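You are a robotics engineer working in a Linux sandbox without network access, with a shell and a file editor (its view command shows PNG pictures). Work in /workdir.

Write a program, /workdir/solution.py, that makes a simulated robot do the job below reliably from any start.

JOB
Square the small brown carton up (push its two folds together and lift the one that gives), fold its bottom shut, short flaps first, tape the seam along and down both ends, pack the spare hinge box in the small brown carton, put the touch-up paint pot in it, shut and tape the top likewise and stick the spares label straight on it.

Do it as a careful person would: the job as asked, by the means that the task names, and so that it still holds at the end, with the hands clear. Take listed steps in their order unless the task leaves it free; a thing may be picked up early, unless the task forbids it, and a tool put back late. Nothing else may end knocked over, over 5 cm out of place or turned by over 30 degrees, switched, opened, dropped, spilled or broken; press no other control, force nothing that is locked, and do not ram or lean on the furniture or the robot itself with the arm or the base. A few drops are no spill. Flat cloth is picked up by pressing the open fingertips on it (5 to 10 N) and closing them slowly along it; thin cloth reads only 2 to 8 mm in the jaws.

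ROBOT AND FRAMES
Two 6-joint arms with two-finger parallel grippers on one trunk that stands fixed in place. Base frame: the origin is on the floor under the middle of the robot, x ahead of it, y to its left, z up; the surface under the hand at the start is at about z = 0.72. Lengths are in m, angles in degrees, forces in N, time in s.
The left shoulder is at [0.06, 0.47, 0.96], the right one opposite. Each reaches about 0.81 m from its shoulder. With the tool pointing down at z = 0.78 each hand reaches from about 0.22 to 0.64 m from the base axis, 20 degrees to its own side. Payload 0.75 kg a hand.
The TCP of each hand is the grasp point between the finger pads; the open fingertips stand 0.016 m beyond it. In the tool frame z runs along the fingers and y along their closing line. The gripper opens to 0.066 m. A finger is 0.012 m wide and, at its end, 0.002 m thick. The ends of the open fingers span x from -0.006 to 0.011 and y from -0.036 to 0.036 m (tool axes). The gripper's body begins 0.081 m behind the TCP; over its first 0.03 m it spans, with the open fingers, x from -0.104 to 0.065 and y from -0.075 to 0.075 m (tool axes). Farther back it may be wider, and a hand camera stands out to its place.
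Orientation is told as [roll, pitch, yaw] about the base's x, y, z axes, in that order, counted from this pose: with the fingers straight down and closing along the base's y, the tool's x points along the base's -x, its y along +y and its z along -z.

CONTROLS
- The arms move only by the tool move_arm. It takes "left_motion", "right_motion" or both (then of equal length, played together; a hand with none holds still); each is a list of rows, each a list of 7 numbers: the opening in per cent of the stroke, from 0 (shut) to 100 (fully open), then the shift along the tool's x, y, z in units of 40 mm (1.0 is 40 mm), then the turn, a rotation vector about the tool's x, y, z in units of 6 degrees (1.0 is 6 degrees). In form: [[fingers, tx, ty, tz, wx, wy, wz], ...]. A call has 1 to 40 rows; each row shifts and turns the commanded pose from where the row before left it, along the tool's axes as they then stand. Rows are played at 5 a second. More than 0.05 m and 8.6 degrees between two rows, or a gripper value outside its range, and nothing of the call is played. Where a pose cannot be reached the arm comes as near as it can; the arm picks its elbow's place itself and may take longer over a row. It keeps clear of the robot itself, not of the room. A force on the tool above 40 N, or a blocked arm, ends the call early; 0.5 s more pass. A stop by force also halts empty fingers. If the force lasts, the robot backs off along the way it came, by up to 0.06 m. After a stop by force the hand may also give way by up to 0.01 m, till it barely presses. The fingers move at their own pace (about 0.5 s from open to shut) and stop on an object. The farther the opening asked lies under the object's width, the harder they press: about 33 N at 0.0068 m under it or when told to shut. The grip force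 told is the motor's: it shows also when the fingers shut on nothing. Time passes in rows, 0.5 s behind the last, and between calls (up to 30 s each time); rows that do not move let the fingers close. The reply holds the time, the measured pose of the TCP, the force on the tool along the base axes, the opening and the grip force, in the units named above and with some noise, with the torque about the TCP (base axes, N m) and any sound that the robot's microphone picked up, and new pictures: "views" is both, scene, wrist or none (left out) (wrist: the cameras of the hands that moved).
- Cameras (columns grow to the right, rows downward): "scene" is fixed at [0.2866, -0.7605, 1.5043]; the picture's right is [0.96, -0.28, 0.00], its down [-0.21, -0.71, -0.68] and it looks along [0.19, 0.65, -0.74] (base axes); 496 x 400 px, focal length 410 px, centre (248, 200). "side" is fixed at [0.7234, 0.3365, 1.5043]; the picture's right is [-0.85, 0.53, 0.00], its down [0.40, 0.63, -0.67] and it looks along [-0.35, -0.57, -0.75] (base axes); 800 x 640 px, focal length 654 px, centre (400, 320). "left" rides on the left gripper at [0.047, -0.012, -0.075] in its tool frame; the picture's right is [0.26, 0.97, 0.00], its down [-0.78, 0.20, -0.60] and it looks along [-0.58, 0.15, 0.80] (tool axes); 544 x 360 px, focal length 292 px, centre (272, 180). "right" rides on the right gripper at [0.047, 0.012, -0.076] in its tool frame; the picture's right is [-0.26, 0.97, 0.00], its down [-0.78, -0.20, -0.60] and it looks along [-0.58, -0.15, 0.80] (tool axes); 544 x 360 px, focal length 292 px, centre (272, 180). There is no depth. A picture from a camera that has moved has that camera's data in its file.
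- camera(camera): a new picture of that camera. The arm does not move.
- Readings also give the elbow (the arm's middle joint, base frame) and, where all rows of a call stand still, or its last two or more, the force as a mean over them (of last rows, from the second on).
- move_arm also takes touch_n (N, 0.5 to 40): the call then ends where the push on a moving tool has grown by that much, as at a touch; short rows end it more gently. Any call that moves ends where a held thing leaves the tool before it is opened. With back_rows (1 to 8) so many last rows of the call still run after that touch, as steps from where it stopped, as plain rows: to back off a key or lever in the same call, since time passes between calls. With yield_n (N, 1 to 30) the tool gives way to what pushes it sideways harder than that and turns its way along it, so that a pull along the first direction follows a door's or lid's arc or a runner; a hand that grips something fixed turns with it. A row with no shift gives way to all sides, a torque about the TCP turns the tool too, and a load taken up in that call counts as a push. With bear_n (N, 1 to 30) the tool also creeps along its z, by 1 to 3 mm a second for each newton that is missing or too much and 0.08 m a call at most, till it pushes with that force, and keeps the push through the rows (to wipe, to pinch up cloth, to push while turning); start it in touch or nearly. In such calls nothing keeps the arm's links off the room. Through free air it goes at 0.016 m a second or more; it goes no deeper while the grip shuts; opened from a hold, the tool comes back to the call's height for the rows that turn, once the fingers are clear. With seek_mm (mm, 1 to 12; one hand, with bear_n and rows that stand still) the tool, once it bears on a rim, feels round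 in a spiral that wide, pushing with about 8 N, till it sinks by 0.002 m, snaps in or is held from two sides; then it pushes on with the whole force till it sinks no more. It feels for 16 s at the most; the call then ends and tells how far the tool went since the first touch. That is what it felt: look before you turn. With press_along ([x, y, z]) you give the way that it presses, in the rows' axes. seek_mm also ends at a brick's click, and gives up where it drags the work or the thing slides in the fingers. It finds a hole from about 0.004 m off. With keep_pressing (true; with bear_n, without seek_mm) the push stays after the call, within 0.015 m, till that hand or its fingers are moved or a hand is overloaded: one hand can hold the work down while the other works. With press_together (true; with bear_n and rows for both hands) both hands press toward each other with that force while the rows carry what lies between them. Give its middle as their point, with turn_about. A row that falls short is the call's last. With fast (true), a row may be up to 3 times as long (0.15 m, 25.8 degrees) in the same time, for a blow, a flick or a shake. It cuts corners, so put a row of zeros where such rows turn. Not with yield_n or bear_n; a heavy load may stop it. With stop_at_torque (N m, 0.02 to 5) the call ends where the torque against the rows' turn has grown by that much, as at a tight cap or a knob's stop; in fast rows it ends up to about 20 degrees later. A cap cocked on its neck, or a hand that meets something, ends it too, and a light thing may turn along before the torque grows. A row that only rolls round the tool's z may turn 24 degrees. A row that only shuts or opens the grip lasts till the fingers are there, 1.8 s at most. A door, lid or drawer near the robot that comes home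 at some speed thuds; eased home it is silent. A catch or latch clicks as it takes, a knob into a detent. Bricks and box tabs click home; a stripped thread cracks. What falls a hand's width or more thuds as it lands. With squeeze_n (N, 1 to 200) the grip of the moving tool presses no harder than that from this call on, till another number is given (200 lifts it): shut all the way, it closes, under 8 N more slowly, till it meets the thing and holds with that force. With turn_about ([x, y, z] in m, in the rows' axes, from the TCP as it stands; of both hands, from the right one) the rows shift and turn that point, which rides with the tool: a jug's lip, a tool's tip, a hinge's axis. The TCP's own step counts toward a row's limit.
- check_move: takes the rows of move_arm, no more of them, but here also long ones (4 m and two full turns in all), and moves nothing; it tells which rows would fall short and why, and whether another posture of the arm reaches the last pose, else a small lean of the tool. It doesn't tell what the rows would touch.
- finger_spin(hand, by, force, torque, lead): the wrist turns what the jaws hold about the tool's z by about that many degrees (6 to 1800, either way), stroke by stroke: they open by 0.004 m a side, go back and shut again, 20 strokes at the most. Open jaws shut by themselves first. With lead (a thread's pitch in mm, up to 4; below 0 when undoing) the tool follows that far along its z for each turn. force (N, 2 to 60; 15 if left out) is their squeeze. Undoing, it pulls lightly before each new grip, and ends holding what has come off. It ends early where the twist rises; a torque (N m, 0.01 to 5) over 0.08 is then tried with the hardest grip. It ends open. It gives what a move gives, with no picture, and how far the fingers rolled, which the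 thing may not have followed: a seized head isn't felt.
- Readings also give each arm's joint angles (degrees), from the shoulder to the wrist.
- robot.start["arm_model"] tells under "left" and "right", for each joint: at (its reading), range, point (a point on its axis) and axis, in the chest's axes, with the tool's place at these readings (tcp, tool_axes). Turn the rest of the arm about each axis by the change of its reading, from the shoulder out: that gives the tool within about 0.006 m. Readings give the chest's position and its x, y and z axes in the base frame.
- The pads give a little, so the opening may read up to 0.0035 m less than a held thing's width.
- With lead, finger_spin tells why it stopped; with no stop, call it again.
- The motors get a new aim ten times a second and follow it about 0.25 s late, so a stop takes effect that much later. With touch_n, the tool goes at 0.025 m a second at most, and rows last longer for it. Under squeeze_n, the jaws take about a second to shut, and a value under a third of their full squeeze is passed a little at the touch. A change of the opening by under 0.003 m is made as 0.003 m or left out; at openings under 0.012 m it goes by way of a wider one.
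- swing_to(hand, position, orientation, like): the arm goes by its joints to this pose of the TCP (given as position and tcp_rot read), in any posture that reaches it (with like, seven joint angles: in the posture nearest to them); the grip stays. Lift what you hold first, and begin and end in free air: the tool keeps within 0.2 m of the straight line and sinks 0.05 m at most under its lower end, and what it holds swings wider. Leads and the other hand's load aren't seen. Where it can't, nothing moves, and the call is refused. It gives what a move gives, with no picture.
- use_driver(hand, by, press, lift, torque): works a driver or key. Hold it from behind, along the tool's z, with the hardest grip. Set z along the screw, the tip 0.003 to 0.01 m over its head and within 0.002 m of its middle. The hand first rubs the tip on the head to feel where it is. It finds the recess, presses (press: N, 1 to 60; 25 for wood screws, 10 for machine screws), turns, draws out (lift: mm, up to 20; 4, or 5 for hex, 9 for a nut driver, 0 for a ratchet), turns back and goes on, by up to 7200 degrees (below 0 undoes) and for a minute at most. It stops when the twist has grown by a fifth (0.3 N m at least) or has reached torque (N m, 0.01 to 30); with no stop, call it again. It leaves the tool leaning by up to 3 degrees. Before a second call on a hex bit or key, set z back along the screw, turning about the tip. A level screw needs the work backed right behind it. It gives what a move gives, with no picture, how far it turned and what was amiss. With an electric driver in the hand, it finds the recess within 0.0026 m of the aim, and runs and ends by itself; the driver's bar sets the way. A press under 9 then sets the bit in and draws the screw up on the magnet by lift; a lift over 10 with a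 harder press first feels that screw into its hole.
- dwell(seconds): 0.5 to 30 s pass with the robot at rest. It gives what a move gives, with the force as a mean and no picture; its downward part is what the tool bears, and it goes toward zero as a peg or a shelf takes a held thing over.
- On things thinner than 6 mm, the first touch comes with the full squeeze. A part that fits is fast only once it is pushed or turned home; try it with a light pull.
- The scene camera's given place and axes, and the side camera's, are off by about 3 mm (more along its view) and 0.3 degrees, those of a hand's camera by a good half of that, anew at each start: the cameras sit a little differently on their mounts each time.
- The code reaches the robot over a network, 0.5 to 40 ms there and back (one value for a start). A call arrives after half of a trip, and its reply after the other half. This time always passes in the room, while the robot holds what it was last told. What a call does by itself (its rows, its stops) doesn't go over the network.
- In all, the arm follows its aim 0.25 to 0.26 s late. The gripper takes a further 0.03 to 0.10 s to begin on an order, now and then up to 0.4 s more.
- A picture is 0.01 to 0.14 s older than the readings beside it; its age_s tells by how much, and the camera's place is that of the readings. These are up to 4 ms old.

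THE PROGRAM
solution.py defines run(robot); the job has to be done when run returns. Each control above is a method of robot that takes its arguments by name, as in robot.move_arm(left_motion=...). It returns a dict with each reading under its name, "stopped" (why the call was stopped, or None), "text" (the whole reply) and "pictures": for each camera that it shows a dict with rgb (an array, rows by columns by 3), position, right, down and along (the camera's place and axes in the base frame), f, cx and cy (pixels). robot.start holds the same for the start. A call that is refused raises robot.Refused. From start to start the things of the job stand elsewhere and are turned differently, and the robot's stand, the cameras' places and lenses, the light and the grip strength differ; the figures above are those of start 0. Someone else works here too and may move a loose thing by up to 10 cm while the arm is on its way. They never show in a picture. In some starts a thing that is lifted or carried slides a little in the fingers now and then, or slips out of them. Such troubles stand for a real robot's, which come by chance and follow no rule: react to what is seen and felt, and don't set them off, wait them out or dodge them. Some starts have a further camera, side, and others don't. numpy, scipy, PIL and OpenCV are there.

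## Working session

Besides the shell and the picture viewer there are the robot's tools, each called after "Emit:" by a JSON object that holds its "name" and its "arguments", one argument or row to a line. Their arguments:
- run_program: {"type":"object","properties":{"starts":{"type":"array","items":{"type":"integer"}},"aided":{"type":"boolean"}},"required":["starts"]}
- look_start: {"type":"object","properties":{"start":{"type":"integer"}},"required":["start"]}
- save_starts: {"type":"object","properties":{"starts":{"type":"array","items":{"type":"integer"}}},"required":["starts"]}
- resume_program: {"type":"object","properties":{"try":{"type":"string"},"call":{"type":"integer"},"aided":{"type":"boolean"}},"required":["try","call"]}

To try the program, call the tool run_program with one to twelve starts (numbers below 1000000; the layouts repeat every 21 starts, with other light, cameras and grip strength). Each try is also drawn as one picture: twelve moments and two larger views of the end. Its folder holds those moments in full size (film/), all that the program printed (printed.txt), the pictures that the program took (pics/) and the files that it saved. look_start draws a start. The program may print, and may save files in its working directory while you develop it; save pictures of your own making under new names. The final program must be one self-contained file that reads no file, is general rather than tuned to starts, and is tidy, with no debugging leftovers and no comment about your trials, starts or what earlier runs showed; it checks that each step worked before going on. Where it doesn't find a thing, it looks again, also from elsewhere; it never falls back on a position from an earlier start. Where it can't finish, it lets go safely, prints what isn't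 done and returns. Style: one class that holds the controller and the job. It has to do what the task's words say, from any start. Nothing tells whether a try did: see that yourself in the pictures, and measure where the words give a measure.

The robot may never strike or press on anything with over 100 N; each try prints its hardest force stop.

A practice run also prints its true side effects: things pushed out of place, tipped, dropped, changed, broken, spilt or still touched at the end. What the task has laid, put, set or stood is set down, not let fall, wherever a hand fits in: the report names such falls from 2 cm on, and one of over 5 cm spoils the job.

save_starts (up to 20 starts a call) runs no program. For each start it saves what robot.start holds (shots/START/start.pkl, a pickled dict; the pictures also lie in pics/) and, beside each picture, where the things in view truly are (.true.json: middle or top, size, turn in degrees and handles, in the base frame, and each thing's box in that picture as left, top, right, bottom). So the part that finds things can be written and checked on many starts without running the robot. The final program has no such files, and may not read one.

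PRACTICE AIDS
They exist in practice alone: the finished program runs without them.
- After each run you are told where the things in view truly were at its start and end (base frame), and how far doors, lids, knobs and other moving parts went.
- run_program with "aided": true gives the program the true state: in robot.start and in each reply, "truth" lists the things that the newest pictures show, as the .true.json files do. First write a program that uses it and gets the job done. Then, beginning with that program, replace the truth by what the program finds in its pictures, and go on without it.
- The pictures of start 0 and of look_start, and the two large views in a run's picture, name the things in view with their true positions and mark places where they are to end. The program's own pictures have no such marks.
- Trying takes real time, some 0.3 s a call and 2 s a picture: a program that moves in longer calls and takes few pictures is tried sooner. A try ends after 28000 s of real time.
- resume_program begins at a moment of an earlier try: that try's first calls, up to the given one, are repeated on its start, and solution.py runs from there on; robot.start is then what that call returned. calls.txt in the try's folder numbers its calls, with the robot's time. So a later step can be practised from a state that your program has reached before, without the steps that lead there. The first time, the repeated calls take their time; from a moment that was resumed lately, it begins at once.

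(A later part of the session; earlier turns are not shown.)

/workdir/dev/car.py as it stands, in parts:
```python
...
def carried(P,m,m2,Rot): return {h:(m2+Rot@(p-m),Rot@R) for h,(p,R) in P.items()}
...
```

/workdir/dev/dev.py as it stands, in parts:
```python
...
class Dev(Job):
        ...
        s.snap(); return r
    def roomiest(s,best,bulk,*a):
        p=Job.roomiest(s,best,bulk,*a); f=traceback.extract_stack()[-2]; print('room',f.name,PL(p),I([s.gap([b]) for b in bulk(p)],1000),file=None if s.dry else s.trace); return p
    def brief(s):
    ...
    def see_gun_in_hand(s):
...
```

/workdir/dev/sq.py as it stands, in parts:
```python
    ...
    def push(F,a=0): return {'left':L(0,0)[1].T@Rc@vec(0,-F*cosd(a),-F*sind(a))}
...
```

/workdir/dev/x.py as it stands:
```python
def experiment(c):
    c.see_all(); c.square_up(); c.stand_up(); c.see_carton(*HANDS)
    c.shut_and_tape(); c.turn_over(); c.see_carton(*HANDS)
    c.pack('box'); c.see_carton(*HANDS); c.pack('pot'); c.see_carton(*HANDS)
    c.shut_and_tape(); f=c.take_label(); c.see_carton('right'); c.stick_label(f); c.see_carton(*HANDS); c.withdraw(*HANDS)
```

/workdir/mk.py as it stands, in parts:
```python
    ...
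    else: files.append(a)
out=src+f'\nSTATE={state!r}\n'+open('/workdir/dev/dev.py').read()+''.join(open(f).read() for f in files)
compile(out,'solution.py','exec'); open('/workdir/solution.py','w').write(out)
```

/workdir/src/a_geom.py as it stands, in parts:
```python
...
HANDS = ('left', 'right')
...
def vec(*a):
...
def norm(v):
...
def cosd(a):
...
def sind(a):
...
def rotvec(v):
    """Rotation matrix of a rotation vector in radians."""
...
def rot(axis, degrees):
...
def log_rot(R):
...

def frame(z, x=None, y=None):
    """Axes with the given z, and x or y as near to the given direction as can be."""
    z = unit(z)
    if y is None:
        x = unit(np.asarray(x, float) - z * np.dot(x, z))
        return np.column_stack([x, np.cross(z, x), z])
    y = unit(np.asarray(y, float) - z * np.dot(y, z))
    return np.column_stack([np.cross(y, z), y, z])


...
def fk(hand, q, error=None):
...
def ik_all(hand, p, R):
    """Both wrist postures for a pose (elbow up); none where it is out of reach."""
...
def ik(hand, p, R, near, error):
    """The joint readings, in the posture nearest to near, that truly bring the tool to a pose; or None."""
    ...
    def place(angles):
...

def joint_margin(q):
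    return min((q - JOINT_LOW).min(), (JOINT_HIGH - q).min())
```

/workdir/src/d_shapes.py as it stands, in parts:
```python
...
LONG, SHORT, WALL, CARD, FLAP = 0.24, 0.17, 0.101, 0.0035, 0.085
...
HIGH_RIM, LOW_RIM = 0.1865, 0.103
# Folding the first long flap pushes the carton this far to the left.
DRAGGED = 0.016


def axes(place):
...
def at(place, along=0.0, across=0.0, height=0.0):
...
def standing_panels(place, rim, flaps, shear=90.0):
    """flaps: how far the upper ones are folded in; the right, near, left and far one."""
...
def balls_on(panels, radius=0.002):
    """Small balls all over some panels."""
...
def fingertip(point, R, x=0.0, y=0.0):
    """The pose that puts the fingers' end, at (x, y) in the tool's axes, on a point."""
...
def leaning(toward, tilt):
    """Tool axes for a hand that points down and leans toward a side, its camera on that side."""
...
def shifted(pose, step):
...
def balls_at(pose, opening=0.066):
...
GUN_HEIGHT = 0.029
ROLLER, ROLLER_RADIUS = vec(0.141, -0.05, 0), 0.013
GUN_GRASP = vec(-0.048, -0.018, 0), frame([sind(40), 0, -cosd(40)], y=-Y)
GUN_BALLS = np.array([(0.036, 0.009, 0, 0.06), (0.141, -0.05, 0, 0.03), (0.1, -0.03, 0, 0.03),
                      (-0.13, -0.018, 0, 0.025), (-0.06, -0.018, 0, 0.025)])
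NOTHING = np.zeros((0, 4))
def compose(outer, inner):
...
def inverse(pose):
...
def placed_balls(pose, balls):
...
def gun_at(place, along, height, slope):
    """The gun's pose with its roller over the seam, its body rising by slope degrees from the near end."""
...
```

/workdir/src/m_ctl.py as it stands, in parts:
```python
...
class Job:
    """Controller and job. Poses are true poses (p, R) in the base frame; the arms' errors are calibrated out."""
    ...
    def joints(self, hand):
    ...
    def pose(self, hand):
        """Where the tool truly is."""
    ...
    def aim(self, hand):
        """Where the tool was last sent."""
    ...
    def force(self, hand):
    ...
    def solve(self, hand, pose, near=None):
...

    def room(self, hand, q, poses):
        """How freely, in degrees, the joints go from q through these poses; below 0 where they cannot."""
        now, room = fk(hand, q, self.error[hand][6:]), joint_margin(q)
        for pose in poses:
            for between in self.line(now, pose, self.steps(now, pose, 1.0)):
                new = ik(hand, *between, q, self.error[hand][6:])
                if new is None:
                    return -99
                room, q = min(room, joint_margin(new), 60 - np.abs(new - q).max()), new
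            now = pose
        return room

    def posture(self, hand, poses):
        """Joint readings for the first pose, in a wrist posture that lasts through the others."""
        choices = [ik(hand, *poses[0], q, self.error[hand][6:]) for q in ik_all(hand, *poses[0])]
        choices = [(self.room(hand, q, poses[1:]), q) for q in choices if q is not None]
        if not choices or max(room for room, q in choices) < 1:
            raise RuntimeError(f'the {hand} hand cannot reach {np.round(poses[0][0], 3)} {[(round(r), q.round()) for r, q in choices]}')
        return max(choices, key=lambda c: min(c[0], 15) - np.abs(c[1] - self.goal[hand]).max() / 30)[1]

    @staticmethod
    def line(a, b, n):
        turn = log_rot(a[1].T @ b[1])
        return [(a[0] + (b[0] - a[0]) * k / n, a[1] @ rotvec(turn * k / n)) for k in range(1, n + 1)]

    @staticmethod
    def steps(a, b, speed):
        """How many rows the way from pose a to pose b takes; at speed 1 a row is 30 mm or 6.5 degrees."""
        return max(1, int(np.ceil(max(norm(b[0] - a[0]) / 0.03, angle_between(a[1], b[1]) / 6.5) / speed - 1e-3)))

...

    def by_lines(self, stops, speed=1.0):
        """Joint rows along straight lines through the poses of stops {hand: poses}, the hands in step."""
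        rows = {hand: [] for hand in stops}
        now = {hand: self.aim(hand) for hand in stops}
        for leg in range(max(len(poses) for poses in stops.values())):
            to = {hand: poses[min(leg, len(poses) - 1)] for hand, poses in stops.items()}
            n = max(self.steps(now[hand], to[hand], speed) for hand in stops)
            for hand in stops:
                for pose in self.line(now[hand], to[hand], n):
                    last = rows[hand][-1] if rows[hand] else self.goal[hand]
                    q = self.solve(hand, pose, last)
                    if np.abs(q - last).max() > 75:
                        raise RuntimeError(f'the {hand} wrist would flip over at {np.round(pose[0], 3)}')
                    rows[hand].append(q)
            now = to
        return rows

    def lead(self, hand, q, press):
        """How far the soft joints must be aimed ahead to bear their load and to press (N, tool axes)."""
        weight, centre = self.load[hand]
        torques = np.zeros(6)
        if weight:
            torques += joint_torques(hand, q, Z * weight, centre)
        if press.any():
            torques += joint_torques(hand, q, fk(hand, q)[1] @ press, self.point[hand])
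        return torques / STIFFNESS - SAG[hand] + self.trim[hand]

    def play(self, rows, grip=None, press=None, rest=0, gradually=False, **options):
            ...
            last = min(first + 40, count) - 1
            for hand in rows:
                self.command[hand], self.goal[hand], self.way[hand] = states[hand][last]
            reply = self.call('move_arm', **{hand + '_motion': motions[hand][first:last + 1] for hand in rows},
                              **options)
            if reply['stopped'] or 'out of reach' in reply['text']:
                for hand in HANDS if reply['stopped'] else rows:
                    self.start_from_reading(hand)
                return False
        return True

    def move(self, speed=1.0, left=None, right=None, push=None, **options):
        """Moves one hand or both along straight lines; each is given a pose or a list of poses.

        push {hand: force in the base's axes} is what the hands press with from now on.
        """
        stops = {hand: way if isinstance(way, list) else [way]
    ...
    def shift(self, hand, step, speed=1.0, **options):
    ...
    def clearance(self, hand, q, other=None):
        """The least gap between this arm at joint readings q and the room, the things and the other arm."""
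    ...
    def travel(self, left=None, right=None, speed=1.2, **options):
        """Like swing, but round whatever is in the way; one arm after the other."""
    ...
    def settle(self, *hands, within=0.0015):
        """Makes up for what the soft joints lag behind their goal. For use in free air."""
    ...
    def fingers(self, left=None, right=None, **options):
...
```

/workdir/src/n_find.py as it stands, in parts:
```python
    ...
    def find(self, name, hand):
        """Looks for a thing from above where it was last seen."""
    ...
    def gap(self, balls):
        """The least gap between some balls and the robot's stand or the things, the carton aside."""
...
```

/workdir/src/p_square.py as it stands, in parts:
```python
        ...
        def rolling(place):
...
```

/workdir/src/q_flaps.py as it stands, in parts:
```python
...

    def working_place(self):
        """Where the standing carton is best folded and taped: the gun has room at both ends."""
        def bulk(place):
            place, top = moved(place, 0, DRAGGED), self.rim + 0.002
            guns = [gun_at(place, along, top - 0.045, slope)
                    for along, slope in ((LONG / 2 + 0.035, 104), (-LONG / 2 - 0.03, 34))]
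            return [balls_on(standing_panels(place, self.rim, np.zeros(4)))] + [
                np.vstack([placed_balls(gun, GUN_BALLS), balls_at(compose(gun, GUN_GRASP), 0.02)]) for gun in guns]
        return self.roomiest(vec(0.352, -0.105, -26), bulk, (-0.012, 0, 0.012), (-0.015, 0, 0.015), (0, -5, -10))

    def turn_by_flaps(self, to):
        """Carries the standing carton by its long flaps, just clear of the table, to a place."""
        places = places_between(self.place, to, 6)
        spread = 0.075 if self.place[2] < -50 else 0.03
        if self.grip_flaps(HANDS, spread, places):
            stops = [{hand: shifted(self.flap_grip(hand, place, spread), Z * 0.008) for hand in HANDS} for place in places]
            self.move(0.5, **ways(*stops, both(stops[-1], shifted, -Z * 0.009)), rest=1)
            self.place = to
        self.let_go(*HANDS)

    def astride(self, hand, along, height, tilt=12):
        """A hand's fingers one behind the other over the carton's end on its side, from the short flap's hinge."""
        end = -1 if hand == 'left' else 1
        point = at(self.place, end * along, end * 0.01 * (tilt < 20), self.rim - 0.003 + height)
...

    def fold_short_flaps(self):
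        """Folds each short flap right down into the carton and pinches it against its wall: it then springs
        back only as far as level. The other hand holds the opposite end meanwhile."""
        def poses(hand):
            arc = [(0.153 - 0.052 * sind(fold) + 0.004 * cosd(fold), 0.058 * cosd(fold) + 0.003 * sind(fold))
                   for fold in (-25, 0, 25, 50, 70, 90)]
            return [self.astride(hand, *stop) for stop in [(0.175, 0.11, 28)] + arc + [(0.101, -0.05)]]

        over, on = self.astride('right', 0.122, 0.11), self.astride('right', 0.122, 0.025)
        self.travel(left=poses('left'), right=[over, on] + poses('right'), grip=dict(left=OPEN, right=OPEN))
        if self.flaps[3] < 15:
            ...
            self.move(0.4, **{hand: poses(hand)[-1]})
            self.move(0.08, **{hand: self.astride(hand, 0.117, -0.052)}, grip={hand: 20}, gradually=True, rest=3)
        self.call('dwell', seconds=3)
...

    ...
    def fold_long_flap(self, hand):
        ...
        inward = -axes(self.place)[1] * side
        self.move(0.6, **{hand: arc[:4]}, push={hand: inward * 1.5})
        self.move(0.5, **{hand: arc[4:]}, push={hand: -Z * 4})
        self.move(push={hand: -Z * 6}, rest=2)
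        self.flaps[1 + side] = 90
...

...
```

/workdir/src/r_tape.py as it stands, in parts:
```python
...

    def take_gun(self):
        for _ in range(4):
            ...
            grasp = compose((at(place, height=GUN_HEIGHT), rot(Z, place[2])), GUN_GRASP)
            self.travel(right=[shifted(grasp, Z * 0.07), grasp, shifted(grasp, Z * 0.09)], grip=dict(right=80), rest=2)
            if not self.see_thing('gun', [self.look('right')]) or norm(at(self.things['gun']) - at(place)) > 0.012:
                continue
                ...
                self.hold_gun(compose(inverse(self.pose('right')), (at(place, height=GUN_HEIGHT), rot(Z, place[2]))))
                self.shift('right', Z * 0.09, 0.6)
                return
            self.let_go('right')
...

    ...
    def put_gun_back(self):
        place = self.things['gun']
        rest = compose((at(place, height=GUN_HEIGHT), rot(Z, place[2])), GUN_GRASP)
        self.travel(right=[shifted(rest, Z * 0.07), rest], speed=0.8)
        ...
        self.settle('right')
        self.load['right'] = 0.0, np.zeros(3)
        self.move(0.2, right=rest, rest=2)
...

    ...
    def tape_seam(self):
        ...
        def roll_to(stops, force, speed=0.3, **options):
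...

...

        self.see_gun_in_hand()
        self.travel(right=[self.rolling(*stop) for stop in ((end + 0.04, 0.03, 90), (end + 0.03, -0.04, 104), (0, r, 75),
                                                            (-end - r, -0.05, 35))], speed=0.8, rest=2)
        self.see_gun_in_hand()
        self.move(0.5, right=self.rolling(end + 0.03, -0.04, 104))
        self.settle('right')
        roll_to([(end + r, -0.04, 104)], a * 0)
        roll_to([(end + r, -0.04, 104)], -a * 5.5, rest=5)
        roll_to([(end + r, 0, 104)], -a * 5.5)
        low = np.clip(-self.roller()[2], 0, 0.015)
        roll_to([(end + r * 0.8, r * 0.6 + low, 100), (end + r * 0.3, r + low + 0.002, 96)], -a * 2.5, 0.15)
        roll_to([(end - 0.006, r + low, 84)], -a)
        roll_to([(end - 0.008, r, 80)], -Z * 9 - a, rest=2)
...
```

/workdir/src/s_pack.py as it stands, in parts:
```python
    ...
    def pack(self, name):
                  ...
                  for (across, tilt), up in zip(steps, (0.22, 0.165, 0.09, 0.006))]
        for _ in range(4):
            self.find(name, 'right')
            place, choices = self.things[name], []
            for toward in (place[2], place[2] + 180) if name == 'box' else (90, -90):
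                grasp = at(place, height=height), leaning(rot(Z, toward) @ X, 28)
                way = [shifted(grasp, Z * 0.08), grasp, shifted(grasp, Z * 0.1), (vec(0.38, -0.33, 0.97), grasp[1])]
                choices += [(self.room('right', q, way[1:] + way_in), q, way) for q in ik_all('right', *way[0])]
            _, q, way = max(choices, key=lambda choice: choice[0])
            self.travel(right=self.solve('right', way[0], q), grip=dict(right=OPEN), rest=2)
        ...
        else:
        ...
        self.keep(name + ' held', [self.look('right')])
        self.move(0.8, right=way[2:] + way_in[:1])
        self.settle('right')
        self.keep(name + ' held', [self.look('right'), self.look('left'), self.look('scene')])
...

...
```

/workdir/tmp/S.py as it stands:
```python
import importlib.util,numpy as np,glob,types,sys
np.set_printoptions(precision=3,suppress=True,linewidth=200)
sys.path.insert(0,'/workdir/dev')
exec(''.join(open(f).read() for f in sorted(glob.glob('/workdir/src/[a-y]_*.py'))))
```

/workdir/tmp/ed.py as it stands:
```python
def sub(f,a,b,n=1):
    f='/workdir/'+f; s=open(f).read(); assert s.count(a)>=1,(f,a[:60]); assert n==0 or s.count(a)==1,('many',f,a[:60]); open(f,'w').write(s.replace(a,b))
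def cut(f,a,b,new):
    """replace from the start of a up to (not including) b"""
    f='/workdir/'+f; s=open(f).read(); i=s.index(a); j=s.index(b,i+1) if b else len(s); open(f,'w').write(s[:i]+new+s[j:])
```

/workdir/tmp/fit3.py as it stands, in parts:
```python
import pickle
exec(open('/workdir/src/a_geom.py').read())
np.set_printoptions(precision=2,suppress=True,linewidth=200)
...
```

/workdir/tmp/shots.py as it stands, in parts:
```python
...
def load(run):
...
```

```bash
cd /workdir/tmp && python3 - <<'EOF'
from ed import *
sub('src/d_shapes.py',"""# Folding the first long flap pushes the carton this far to the left.
DRAGGED = 0.016
""","")
sub('src/d_shapes.py',"GUN_GRASP = vec(-0.048, -0.018, 0), frame([sind(40), 0, -cosd(40)], y=-Y)","GUN_GRASP = vec(-0.046, -0.018, -0.006), frame([sind(38), 0, -cosd(38)], y=-Y)")
sub('src/a_geom.py',"def joint_margin(q):",'''def elbow_bend(hand, pose):
    """How far the elbow is bent at a pose. A nearly straight arm cannot press: its friction reads as a high force."""
    return next((q[2] for q in ik_all(hand, *pose)), 0.0)


def joint_margin(q):''')
cut('src/n_find.py',"    def roomiest",None,'''    def roomiest(self, best, bulk, xs, ys, headings, spare_reach=None):
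        """The place near the best one, give or take xs, ys and headings, where the balls bulk(place) have room
        and the elbows have spare_reach(place) degrees to spare."""
        def merit(place):
            gaps = [self.gap([balls]) for balls in bulk(place)] + ([spare_reach(place) / 1000] if spare_reach else [])
            gaps = np.minimum(gaps, 0.02)
            return gaps.min() + 0.3 * gaps.mean() - 0.04 * norm((place - best) * vec(1, 1, 0.003))
        return max((best + step for step in itertools.product(xs, ys, headings)), key=merit)
''')
q='src/q_flaps.py'
cut(q,"    def working_place","    def turn_by_flaps",'''    def working_place(self):
        """Where the standing carton is best folded and taped: the gun has room, and the arms reach, at both ends."""
        def guns(place):
            return [gun_at(place, along, self.rim - 0.043, slope)
                    for along, slope in ((LONG / 2 + 0.025, 102), (-LONG / 2 - 0.025, 34))]

        def bulk(place):
            return [balls_on(standing_panels(place, self.rim, np.zeros(4)))] + [
                np.vstack([placed_balls(gun, GUN_BALLS), balls_at(compose(gun, GUN_GRASP), 0.02)]) for gun in guns(place)]

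        def spare_reach(place):
            return min(elbow_bend('left', self.astride('left', place, 0.101, 0.003)) - 52,
                       *[elbow_bend('right', compose(gun, GUN_GRASP)) - 74 for gun in guns(place)])

        return self.roomiest(vec(0.36, -0.09, -30), bulk, np.arange(-2, 3) / 100, (-0.02, -0.01, 0, 0.01), (-4, 0, 4),
                             spare_reach)

''')
cut(q,"    def astride","    def fold_short_flaps",'''    def astride(self, hand, place, along, height, tilt=12):
        """A hand's fingers one behind the other over the carton's end on its side, from the short flap's hinge."""
        end = -1 if hand == 'left' else 1
        point = at(place, end * along, end * 0.01 * (tilt < 20), self.rim - 0.003 + height)
        return fingertip(point, leaning(-axes(place)[1] * end, tilt))

''')
s=open('/workdir/'+q).read()
s=s.replace("self.astride(hand, *stop)","astride(hand, *stop)").replace("self.astride('right', 0","astride('right', 0").replace("self.astride(hand, 0","astride(hand, 0")
s=s.replace("        def poses(hand):\n","        def astride(hand, *stop):\n            return self.astride(hand, self.place, *stop)\n\n        def poses(hand):\n")
open('/workdir/'+q,'w').write(s)
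sub(q,"""        self.move(0.6, **{hand: arc[:4]}, push={hand: inward * 1.5})
        self.move(0.5, **{hand: arc[4:]}, push={hand: -Z * 4})
""","""        # The left hand, which holds the other flap while the right one is folded, leans against the push.
        self.move(0.6, **{hand: arc[1]})
        self.move(0.5, **{hand: arc[2:4]}, push={'left': -inward * 4, hand: inward * 4})
        self.move(0.5, **{hand: arc[4:]}, push={'left': inward * 0, hand: -Z * 4})
""")
r='src/r_tape.py'
sub(r,"""                self.shift('right', Z * 0.09, 0.6)
""","""                self.move(0.6, right=self.hoisting(place))
""")
sub(r,"""            self.travel(right=[shifted(grasp, Z * 0.07), grasp, shifted(grasp, Z * 0.09)], grip=dict(right=80), rest=2)
""","""            self.in_hand = inverse(GUN_GRASP)
            self.travel(right=[shifted(grasp, Z * 0.07), grasp] + self.hoisting(place), grip=dict(right=80), rest=2)
""")
sub(r,"    def take_gun(self):",'''    def hoisting(self, place):
        """Poses that raise the gun by its handle till it hangs nose down. Held level, it would turn in the fingers."""
        poses = []
        for pitch in (0, 12, 25, 38, 50):
            R = rot(Z, place[2]) @ rot(Y, pitch)
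            handle = at(place, *GUN_GRASP[0][:2], GUN_HEIGHT + GUN_GRASP[0][2] + 0.012 + 0.205 * sind(pitch))
            poses.append(compose((handle - R @ GUN_GRASP[0], R), inverse(self.in_hand)))
        return poses

    def take_gun(self):''')
cut(r,"        rest = compose((at(place, height=GUN_HEIGHT), rot(Z, place[2])), GUN_GRASP)","        self.load['right'] = 0.0",'''        way = self.hoisting(place)[::-1]
        rest = shifted(way[-1], -Z * 0.012)
        self.travel(right=way, speed=0.8)
        self.move(0.5, right=way)
''')
cut(r,"        self.see_gun_in_hand()\n        self.travel","        low = np.clip",'''        self.see_gun_in_hand()
        steep = next((slope for slope in (104, 101, 98) if elbow_bend('right', self.rolling(end + r, -0.03, slope)) > 70), 95)
        self.travel(right=[self.rolling(*stop) for stop in ((end + 0.04, 0.03, 90), (end + 0.03, -0.04, steep), (0, r, 75),
                                                            (-end - r, -0.05, 35))], speed=0.8, rest=2)
        self.see_gun_in_hand()
        self.move(0.5, right=self.rolling(end + 0.03, -0.04, steep))
        self.settle('right')
        print('steep', steep, self.goal['right'].round())
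        roll_to([(end + r, -0.04, steep)], a * 0)
        roll_to([(end + r, -0.04, steep)], -a * 5.5, rest=5)
        roll_to([(end + r, 0, steep)], -a * 5.5)
''')
sub(r,"(end + r * 0.8, r * 0.6 + low, 100), (end + r * 0.3, r + low + 0.002, 96)","(end + r * 0.8, r * 0.6 + low, steep - 4), (end + r * 0.3, r + low + 0.002, steep - 8)")
sub('dev/dev.py',"def roomiest(s,best,bulk,*a):","def roomiest(s,best,bulk,*a):\n        if len(a)>3: p=Job.roomiest(s,best,bulk,*a); print('spare',round(a[3](p)),file=None if s.dry else s.trace)")
EOF
cd ..; sed -i 's/for _ in range(5):\n            if self.shear/X/' src/p_square.py; ./mk.py dev/x.py && for i in 0 7 10 16; do DROOP=-8 ./dry.py $i | grep -v "squaring\|swing\|stand_up\|bend_sq"; done
```

```text
  top C[407 -115 722] -96 t0 w2 [0 0 0] [0 0 0]
spare 12
room working_place [340 -80 -30] [15 45 22]
steep 104 [ 18.  22.  75.  43.  62. -50.]
room turn_over [340 -80 -4] [36 30]
room turn_over [330 -85 12] [15 20]
spare 12
room working_place [360 -90 -34] [35 5 1]
steep 104 [ 15.  25.  86.  49.  50. -61.]
  top C[362 -89 722] -76 t0 w2 [0 0 0] [0 0 0]
spare 12
room working_place [340 -80 -30] [15 45 22]
steep 104 [ 18.  22.  75.  43.  62. -50.]
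room turn_over [355 -80 -4] [43 46]
room turn_over [330 -85 -4] [26 32]
spare 12
room working_place [360 -90 -34] [35 5 1]
steep 104 [ 15.  25.  86.  49.  50. -61.]
  top C[420 -15 722] -85 t0 w2 [0 0 0] [0 0 0]
spare 12
room working_place [340 -80 -30] [15 158 22]
ERROR ['experiment:1634', 'shut_and_tape:1378', 'take_gun:1284', 'travel:724', 'posture:558'] RuntimeError('the right hand cannot reach [ 0.388 -0.574  0.813] [(-4, array([-26.,  10., 147., 126.,  19.,  31.])), (-298, array([ -26.,   10.,  147.,  -54.,  -19., -149.]))]')
  top C[391 -120 722] -98 t0 w2 [0 0 0] [0 0 0]
spare 12
room working_place [340 -80 -30] [15 45 22]
ERROR ['experiment:1634', 'shut_and_tape:1378', 'take_gun:1284', 'travel:724', 'posture:558'] RuntimeError('the right hand cannot reach [ 0.412 -0.594  0.813] [(-27, array([-25.,  12., 142., 136.,  15.,  30.])), (-299, array([ -25.,   12.,  142.,  -44.,  -15., -150.]))]')
```

```bash
cd /workdir/tmp && python3 - <<'EOF'
from ed import *
r='src/r_tape.py'
cut(r,"    def hoisting","    def take_gun",'''    def hoisting(self, place):
        """Poses that raise the gun by its handle till it hangs nose down. Held level, it would turn in the fingers."""
        def way(roll):
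            poses = []
            for pitch in (0, 12, 25, 38, 50):
                R = rot(Z, place[2]) @ rot(Y, pitch) @ rot(X, roll * min(pitch / 25, 1))
                handle = at(place, *GUN_GRASP[0][:2], GUN_HEIGHT + GUN_GRASP[0][2] + 0.012 + 0.21 * sind(pitch))
                poses.append(compose((handle - R @ GUN_GRASP[0], R), inverse(self.in_hand)))
            return poses

        def room(poses):
            return max([self.room('right', q, poses) for q in ik_all('right', *poses[0])], default=-99)

        return max(map(way, (0, 10, -10, 20, -20)), key=lambda poses: min(room(poses), 25))

''')
EOF
cd ..; ./mk.py dev/x.py && for i in 0 1 2 3 4 5 6 7 8 9 10 11 12 13 14 15 16 17 18 19; do echo -n "$i: "; DROOP=-8 ./dry.py $i | grep "ERR\|WARN" | cut -c1-250; echo; done | grep -v '^$' | paste -s | fold -w 4000
```

```text
0: 	1: 	2: 	3: 	4: 	5: 	6: 	7: 	8: 	9: 	10: 	11: 	12: 	13: ERROR ['experiment:1640', 'shut_and_tape:1384', 'take_gun:1290', 'travel:724', 'posture:558'] RuntimeError('the right hand cannot reach [ 0.417 -0.535  0.813] [(0, array([-15.,  11., 144., 148.,  15.,  21.])), (-1, array([ -15.,   11.,  144.,  -32., 	14: 	15: 	16: ERROR ['experiment:1640', 'shut_and_tape:1384', 'take_gun:1298', 'move:650', 'by_lines:587', 'solve:538'] RuntimeError('the right hand cannot reach [ 0.411 -0.592  0.793] [-19.  15. 138. 174.   3.  -9.]')	17: 	18: ERROR ['experiment:1641', 'pack:1453', 'move:650', 'by_lines:589'] RuntimeError('the right wrist would flip over at [ 0.42  -0.46   0.799]')	19: ERROR ['experiment:1641', 'pack:1453', 'move:650', 'by_lines:589'] RuntimeError('the right wrist would flip over at [ 0.42  -0.46   0.799]')
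```

```bash
cd /workdir/tmp && python3 - <<'EOF'
from ed import *
m='src/m_ctl.py'
cut(m,"    def room(self","    def posture",'''    def follow(self, lines, near, speed):
        """Joint rows {hand: q} from near along straight lines {hand: (pose, pose)}, the hands in step; they end
        with None where a pose is out of reach. Rows get shorter where a nearly straight wrist has to spin."""
        full = 1 / max(self.steps(*line, speed) for line in lines.values())
        rows, done, step = [near], 0.0, full
        while done < 1 - 1e-6:
            share = min(done + step, 1)
            row = {hand: ik(hand, *between(*line, share), rows[-1][hand], self.error[hand][6:]) for hand, line in lines.items()}
            if any(q is None for q in row.values()):
                return rows[1:] + [None]
            if step > full / 7 and max(np.abs(q - rows[-1][hand]).max() for hand, q in row.items()) > 22:
                step /= 2
            else:
                rows, done, step = rows + [row], share, min(2 * step, full)
        return rows[1:]

    def room(self, hand, q, poses):
        """How freely, in degrees, the joints go from q through these poses; below 1 where they cannot."""
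        path = [q]
        for line in zip([fk(hand, q, self.error[hand][6:])] + poses, poses):
            rows = self.follow({hand: line}, {hand: path[-1]}, 1.0)
            if rows[-1] is None:
                return -99
            path += [row[hand] for row in rows]
        return min(min(joint_margin(q), 2 + abs(q[4]), 75 - np.abs(q - last).max()) for last, q in zip([q] + path, path))

''')
cut(m,"    @staticmethod\n    def line(","    @staticmethod\n    def steps","")
cut(m,"    def by_lines","    def lead",'''    def by_lines(self, stops, speed=1.0):
        """Joint rows along straight lines through the poses of stops {hand: poses}, the hands in step."""
        rows, now = [{hand: self.goal[hand] for hand in stops}], {hand: self.aim(hand) for hand in stops}
        for leg in range(max(len(poses) for poses in stops.values())):
            to = {hand: poses[min(leg, len(poses) - 1)] for hand, poses in stops.items()}
            rows += self.follow({hand: (now[hand], to[hand]) for hand in stops}, rows[-1], speed)
            if rows[-1] is None or any(joint_margin(q) < 1 or np.abs(q - last[hand]).max() > 75
                                       for last, row in zip(rows, rows[1:]) for hand, q in row.items()):
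                raise RuntimeError(f'a pose is out of reach {[(h, p[0].round(3), rows[-2][h].round()) for h, p in to.items()]}')
            now = to
        return {hand: [row[hand] for row in rows[1:]] for hand in stops}

''')
sub(m,"""                return False
        return True

    def move(""","""                return False
        for hand in rows:
            if np.abs(self.goal[hand] - self.joints(hand)).max() > 20:  # the wrist has taken another posture
                print('BRANCH', hand, self.goal[hand].round(), self.joints(hand).round())
                self.goal[hand] = self.solve(hand, self.aim(hand), self.joints(hand))
        return True

    def move(""")
sub('src/a_geom.py',"def frame(z,",'''def between(a, b, share):
    """The pose at a share of the straight way from pose a to pose b."""
    return a[0] + (b[0] - a[0]) * share, a[1] @ rotvec(log_rot(a[1].T @ b[1]) * share)


def frame(z,''')
r='src/r_tape.py'
sub(r,"rot(X, roll * min(pitch / 25, 1))","rot(X, roll * min(pitch / 18, 1))")
sub(r,"""            self.travel(right=[shifted(grasp, Z * 0.07), grasp] + self.hoisting(place), grip""","""            hoist = self.hoisting(place)
            self.travel(right=[shifted(grasp, Z * 0.07), grasp] + hoist, grip""")
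sub(r,"right=self.hoisting(place))","right=hoist)")
EOF
cd ..; grep -n "self.line(" src/*.py; cat > dryall.sh <<'EOF'
#!/bin/bash
cd /workdir; seq 0 19 | xargs -P2 -I{} sh -c './dry.py {} | grep "ERR\|WARN\|BRANCH" | cut -c1-260 | sed "s/^/{}: /"'
EOF
chmod +x dryall.sh; ./mk.py dev/x.py && time DROOP=-8 ./dryall.sh
```

```text
1: ERROR ['experiment:1655', 'pack:1467', 'move:663', 'by_lines:599'] RuntimeError("a pose is out of reach [('right', array([ 0.399, -0.408,  0.859]), array([  11.,    2.,  141.,  175.,  -10., -173.]))]")
18: ERROR ['experiment:1655', 'pack:1455', 'move:663', 'by_lines:599'] RuntimeError("a pose is out of reach [('right', array([ 0.42 , -0.46 ,  0.759]), array([   2.,   20.,  139., -172.,    7.,  174.]))]")
19: ERROR ['experiment:1655', 'pack:1455', 'move:663', 'by_lines:599'] RuntimeError("a pose is out of reach [('right', array([ 0.42 , -0.46 ,  0.759]), array([   2.,   20.,  139., -172.,    7.,  174.]))]")
real	1m8.006s
user	2m12.360s
sys	0m0.850s
```

```bash
cd /workdir/tmp && python3 - <<'EOF'
from ed import *
s='src/s_pack.py'
sub(s,"""                way = [shifted(grasp, Z * 0.08), grasp, shifted(grasp, Z * 0.1), (vec(0.38, -0.33, 0.97), grasp[1])]
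                choices += [(self.room('right', q, way[1:] + way_in), q, way) for q in ik_all('right', *way[0])]
""","""                way = [shifted(grasp, Z * 0.08), grasp, shifted(grasp, Z * 0.1)]
                choices += [(min(self.room('right', q, way[1:]), 20) + 200 * min(self.clearance('right', q), 0.02)
                             - np.abs(q[3:] - self.posture('right', way_in)[3:]).max() / 40, q, way)
                            for q in ik_all('right', *way[0])]
""")
sub(s,"""        self.move(0.8, right=way[2:] + way_in[:1])
""","""        self.move(0.6, right=way[2])
        self.carried['right'] = np.array([(0, 0, 0.02, 0.055)])
        self.travel(right=way_in, speed=0.8)
        self.carried['right'] = NOTHING
""")
EOF
cd ..; ./mk.py dev/x.py && time DROOP=-8 ./dryall.sh
```

```text
1: ERROR ['experiment:1660', 'pack:1457', 'move:663', 'by_lines:599'] RuntimeError("a pose is out of reach [('right', array([ 0.399, -0.408,  0.759]), array([  11.,   17.,  142., -173.,    8.,  175.]))]")
18: ERROR ['experiment:1660', 'pack:1457', 'move:663', 'by_lines:599'] RuntimeError("a pose is out of reach [('right', array([ 0.42 , -0.46 ,  0.759]), array([   2.,   20.,  139., -172.,    7.,  174.]))]")
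19: ERROR ['experiment:1660', 'pack:1457', 'move:663', 'by_lines:599'] RuntimeError("a pose is out of reach [('right', array([ 0.42 , -0.46 ,  0.759]), array([   2.,   20.,  139., -172.,    7.,  174.]))]")
real	1m13.076s
user	2m21.754s
sys	0m1.172s
```

```bash
cd /workdir/tmp && cat > t1.py <<'EOF'
exec(open('/workdir/tmp/S.py').read())
J=Job.__new__(Job); J.error={h:np.zeros(20) for h in HANDS}
for pos in ((.42,-.46),(.39,-.40),(.5,-.42)):
  for toward in range(0,360,20):
    grasp = at(vec(*pos,0), height=.039), leaning(rot(Z, toward) @ X, 28)
    way = [shifted(grasp, Z * 0.08), grasp, shifted(grasp, Z * 0.1)]
    print(pos,toward,[(round(J.room('right',q,way[1:])),q[3:].round().tolist()) for q in ik_all('right',*way[0])]) if pos[0]==.42 or toward in(0,20,160,180,200,340) else 0
EOF
python3 t1.py
```

```text
(0.42, -0.46) 0 [(-4, [1.0, 83.0, -179.0]), (-4, [-179.0, -83.0, 1.0])]
(0.42, -0.46) 20 [(6, [-7.0, 82.0, 168.0]), (2, [173.0, -82.0, -12.0])]
(0.42, -0.46) 40 [(17, [-14.0, 78.0, 155.0]), (9, [166.0, -78.0, -25.0])]
(0.42, -0.46) 60 [(27, [-21.0, 72.0, 143.0]), (16, [159.0, -72.0, -37.0])]
(0.42, -0.46) 80 [(36, [-28.0, 64.0, 131.0]), (23, [152.0, -64.0, -49.0])]
(0.42, -0.46) 100 [(40, [-35.0, 54.0, 120.0]), (29, [145.0, -54.0, -60.0])]
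(0.42, -0.46) 120 [(35, [-42.0, 43.0, 108.0]), (34, [138.0, -43.0, -72.0])]
(0.42, -0.46) 140 [(25, [-47.0, 31.0, 93.0]), (25, [133.0, -31.0, -87.0])]
(0.42, -0.46) 160 [(15, [-46.0, 18.0, 70.0]), (15, [134.0, -18.0, -110.0])]
(0.42, -0.46) 180 [(0, [-6.0, 9.0, 8.0]), (-1, [174.0, -9.0, -172.0])]
(0.42, -0.46) 200 [(13, [44.0, 16.0, -65.0]), (13, [-136.0, -16.0, 115.0])]
(0.42, -0.46) 220 [(23, [48.0, 29.0, -91.0]), (23, [-132.0, -29.0, 89.0])]
(0.42, -0.46) 240 [(34, [43.0, 41.0, -106.0]), (34, [-137.0, -41.0, 74.0])]
(0.42, -0.46) 260 [(41, [36.0, 52.0, -118.0]), (30, [-144.0, -52.0, 62.0])]
(0.42, -0.46) 280 [(37, [29.0, 62.0, -130.0]), (24, [-151.0, -62.0, 50.0])]
(0.42, -0.46) 300 [(29, [22.0, 71.0, -141.0]), (17, [-158.0, -71.0, 39.0])]
(0.42, -0.46) 320 [(19, [15.0, 77.0, -153.0]), (10, [-165.0, -77.0, 27.0])]
(0.42, -0.46) 340 [(8, [8.0, 82.0, -166.0]), (3, [-172.0, -82.0, 14.0])]
(0.39, -0.4) 0 [(2, [4.0, 80.0, -172.0]), (-1, [-176.0, -80.0, 8.0])]
(0.39, -0.4) 20 [(-1, [-3.0, 80.0, 175.0]), (-2, [177.0, -80.0, -5.0])]
(0.39, -0.4) 160 [(21, [-51.0, 24.0, 88.0]), (21, [129.0, -24.0, -92.0])]
(0.39, -0.4) 180 [(10, [-40.0, 12.0, 54.0]), (10, [140.0, -12.0, -126.0])]
(0.39, -0.4) 200 [(7, [32.0, 10.0, -41.0]), (7, [-148.0, -10.0, 139.0])]
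(0.39, -0.4) 340 [(12, [12.0, 77.0, -160.0]), (7, [-168.0, -77.0, 20.0])]
(0.5, -0.42) 0 [(0, [3.0, 96.0, -175.0]), (-2, [-177.0, -96.0, 5.0])]
(0.5, -0.42) 20 [(5, [-5.0, 96.0, 170.0]), (0, [175.0, -96.0, -10.0])]
(0.5, -0.42) 160 [(19, [-36.0, 26.0, 64.0]), (19, [144.0, -26.0, -116.0])]
(0.5, -0.42) 180 [(7, [-14.0, 17.0, 20.0]), (6, [166.0, -17.0, -160.0])]
(0.5, -0.42) 200 [(11, [25.0, 19.0, -39.0]), (11, [-155.0, -19.0, 141.0])]
(0.5, -0.42) 340 [(14, [10.0, 93.0, -160.0]), (5, [-170.0, -93.0, 20.0])]
```

```bash
cd /workdir/tmp && python3 - <<'EOF'
from ed import *
s='src/s_pack.py'
cut(s,"            for toward in (place[2]","            _, q, way = max",'''            towards = (place[2], place[2] + 180) if name == 'box' else (90, -90)
            for toward, (tilt, above) in itertools.product(towards, ((28, 28), (23, 15), (33, 45))):
                way = [(at(place, height=height + up), leaning(rot(Z, toward) @ X, lean))
                       for up, lean in ((0.08, above), (0, tilt), (0.1, above))]
                choices += [(min(self.room('right', q, way[1:]), 12) + 200 * min(self.clearance('right', q), 0.02)
                             - abs(tilt - 28) / 2 - np.abs(q[3:] - inside[3:]).max() / 100, q, way)
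                            for q in ik_all('right', *way[0])]
''')
sub(s,"""        for _ in range(4):
            self.find(name, 'right')""","""        inside = self.posture('right', way_in)
        for _ in range(4):
            self.find(name, 'right')""")
EOF
cd ..; ./mk.py dev/x.py && for i in 1 18; do ./dry.py $i | grep "ERR\|WARN"; done
```

```text
(no output)
```

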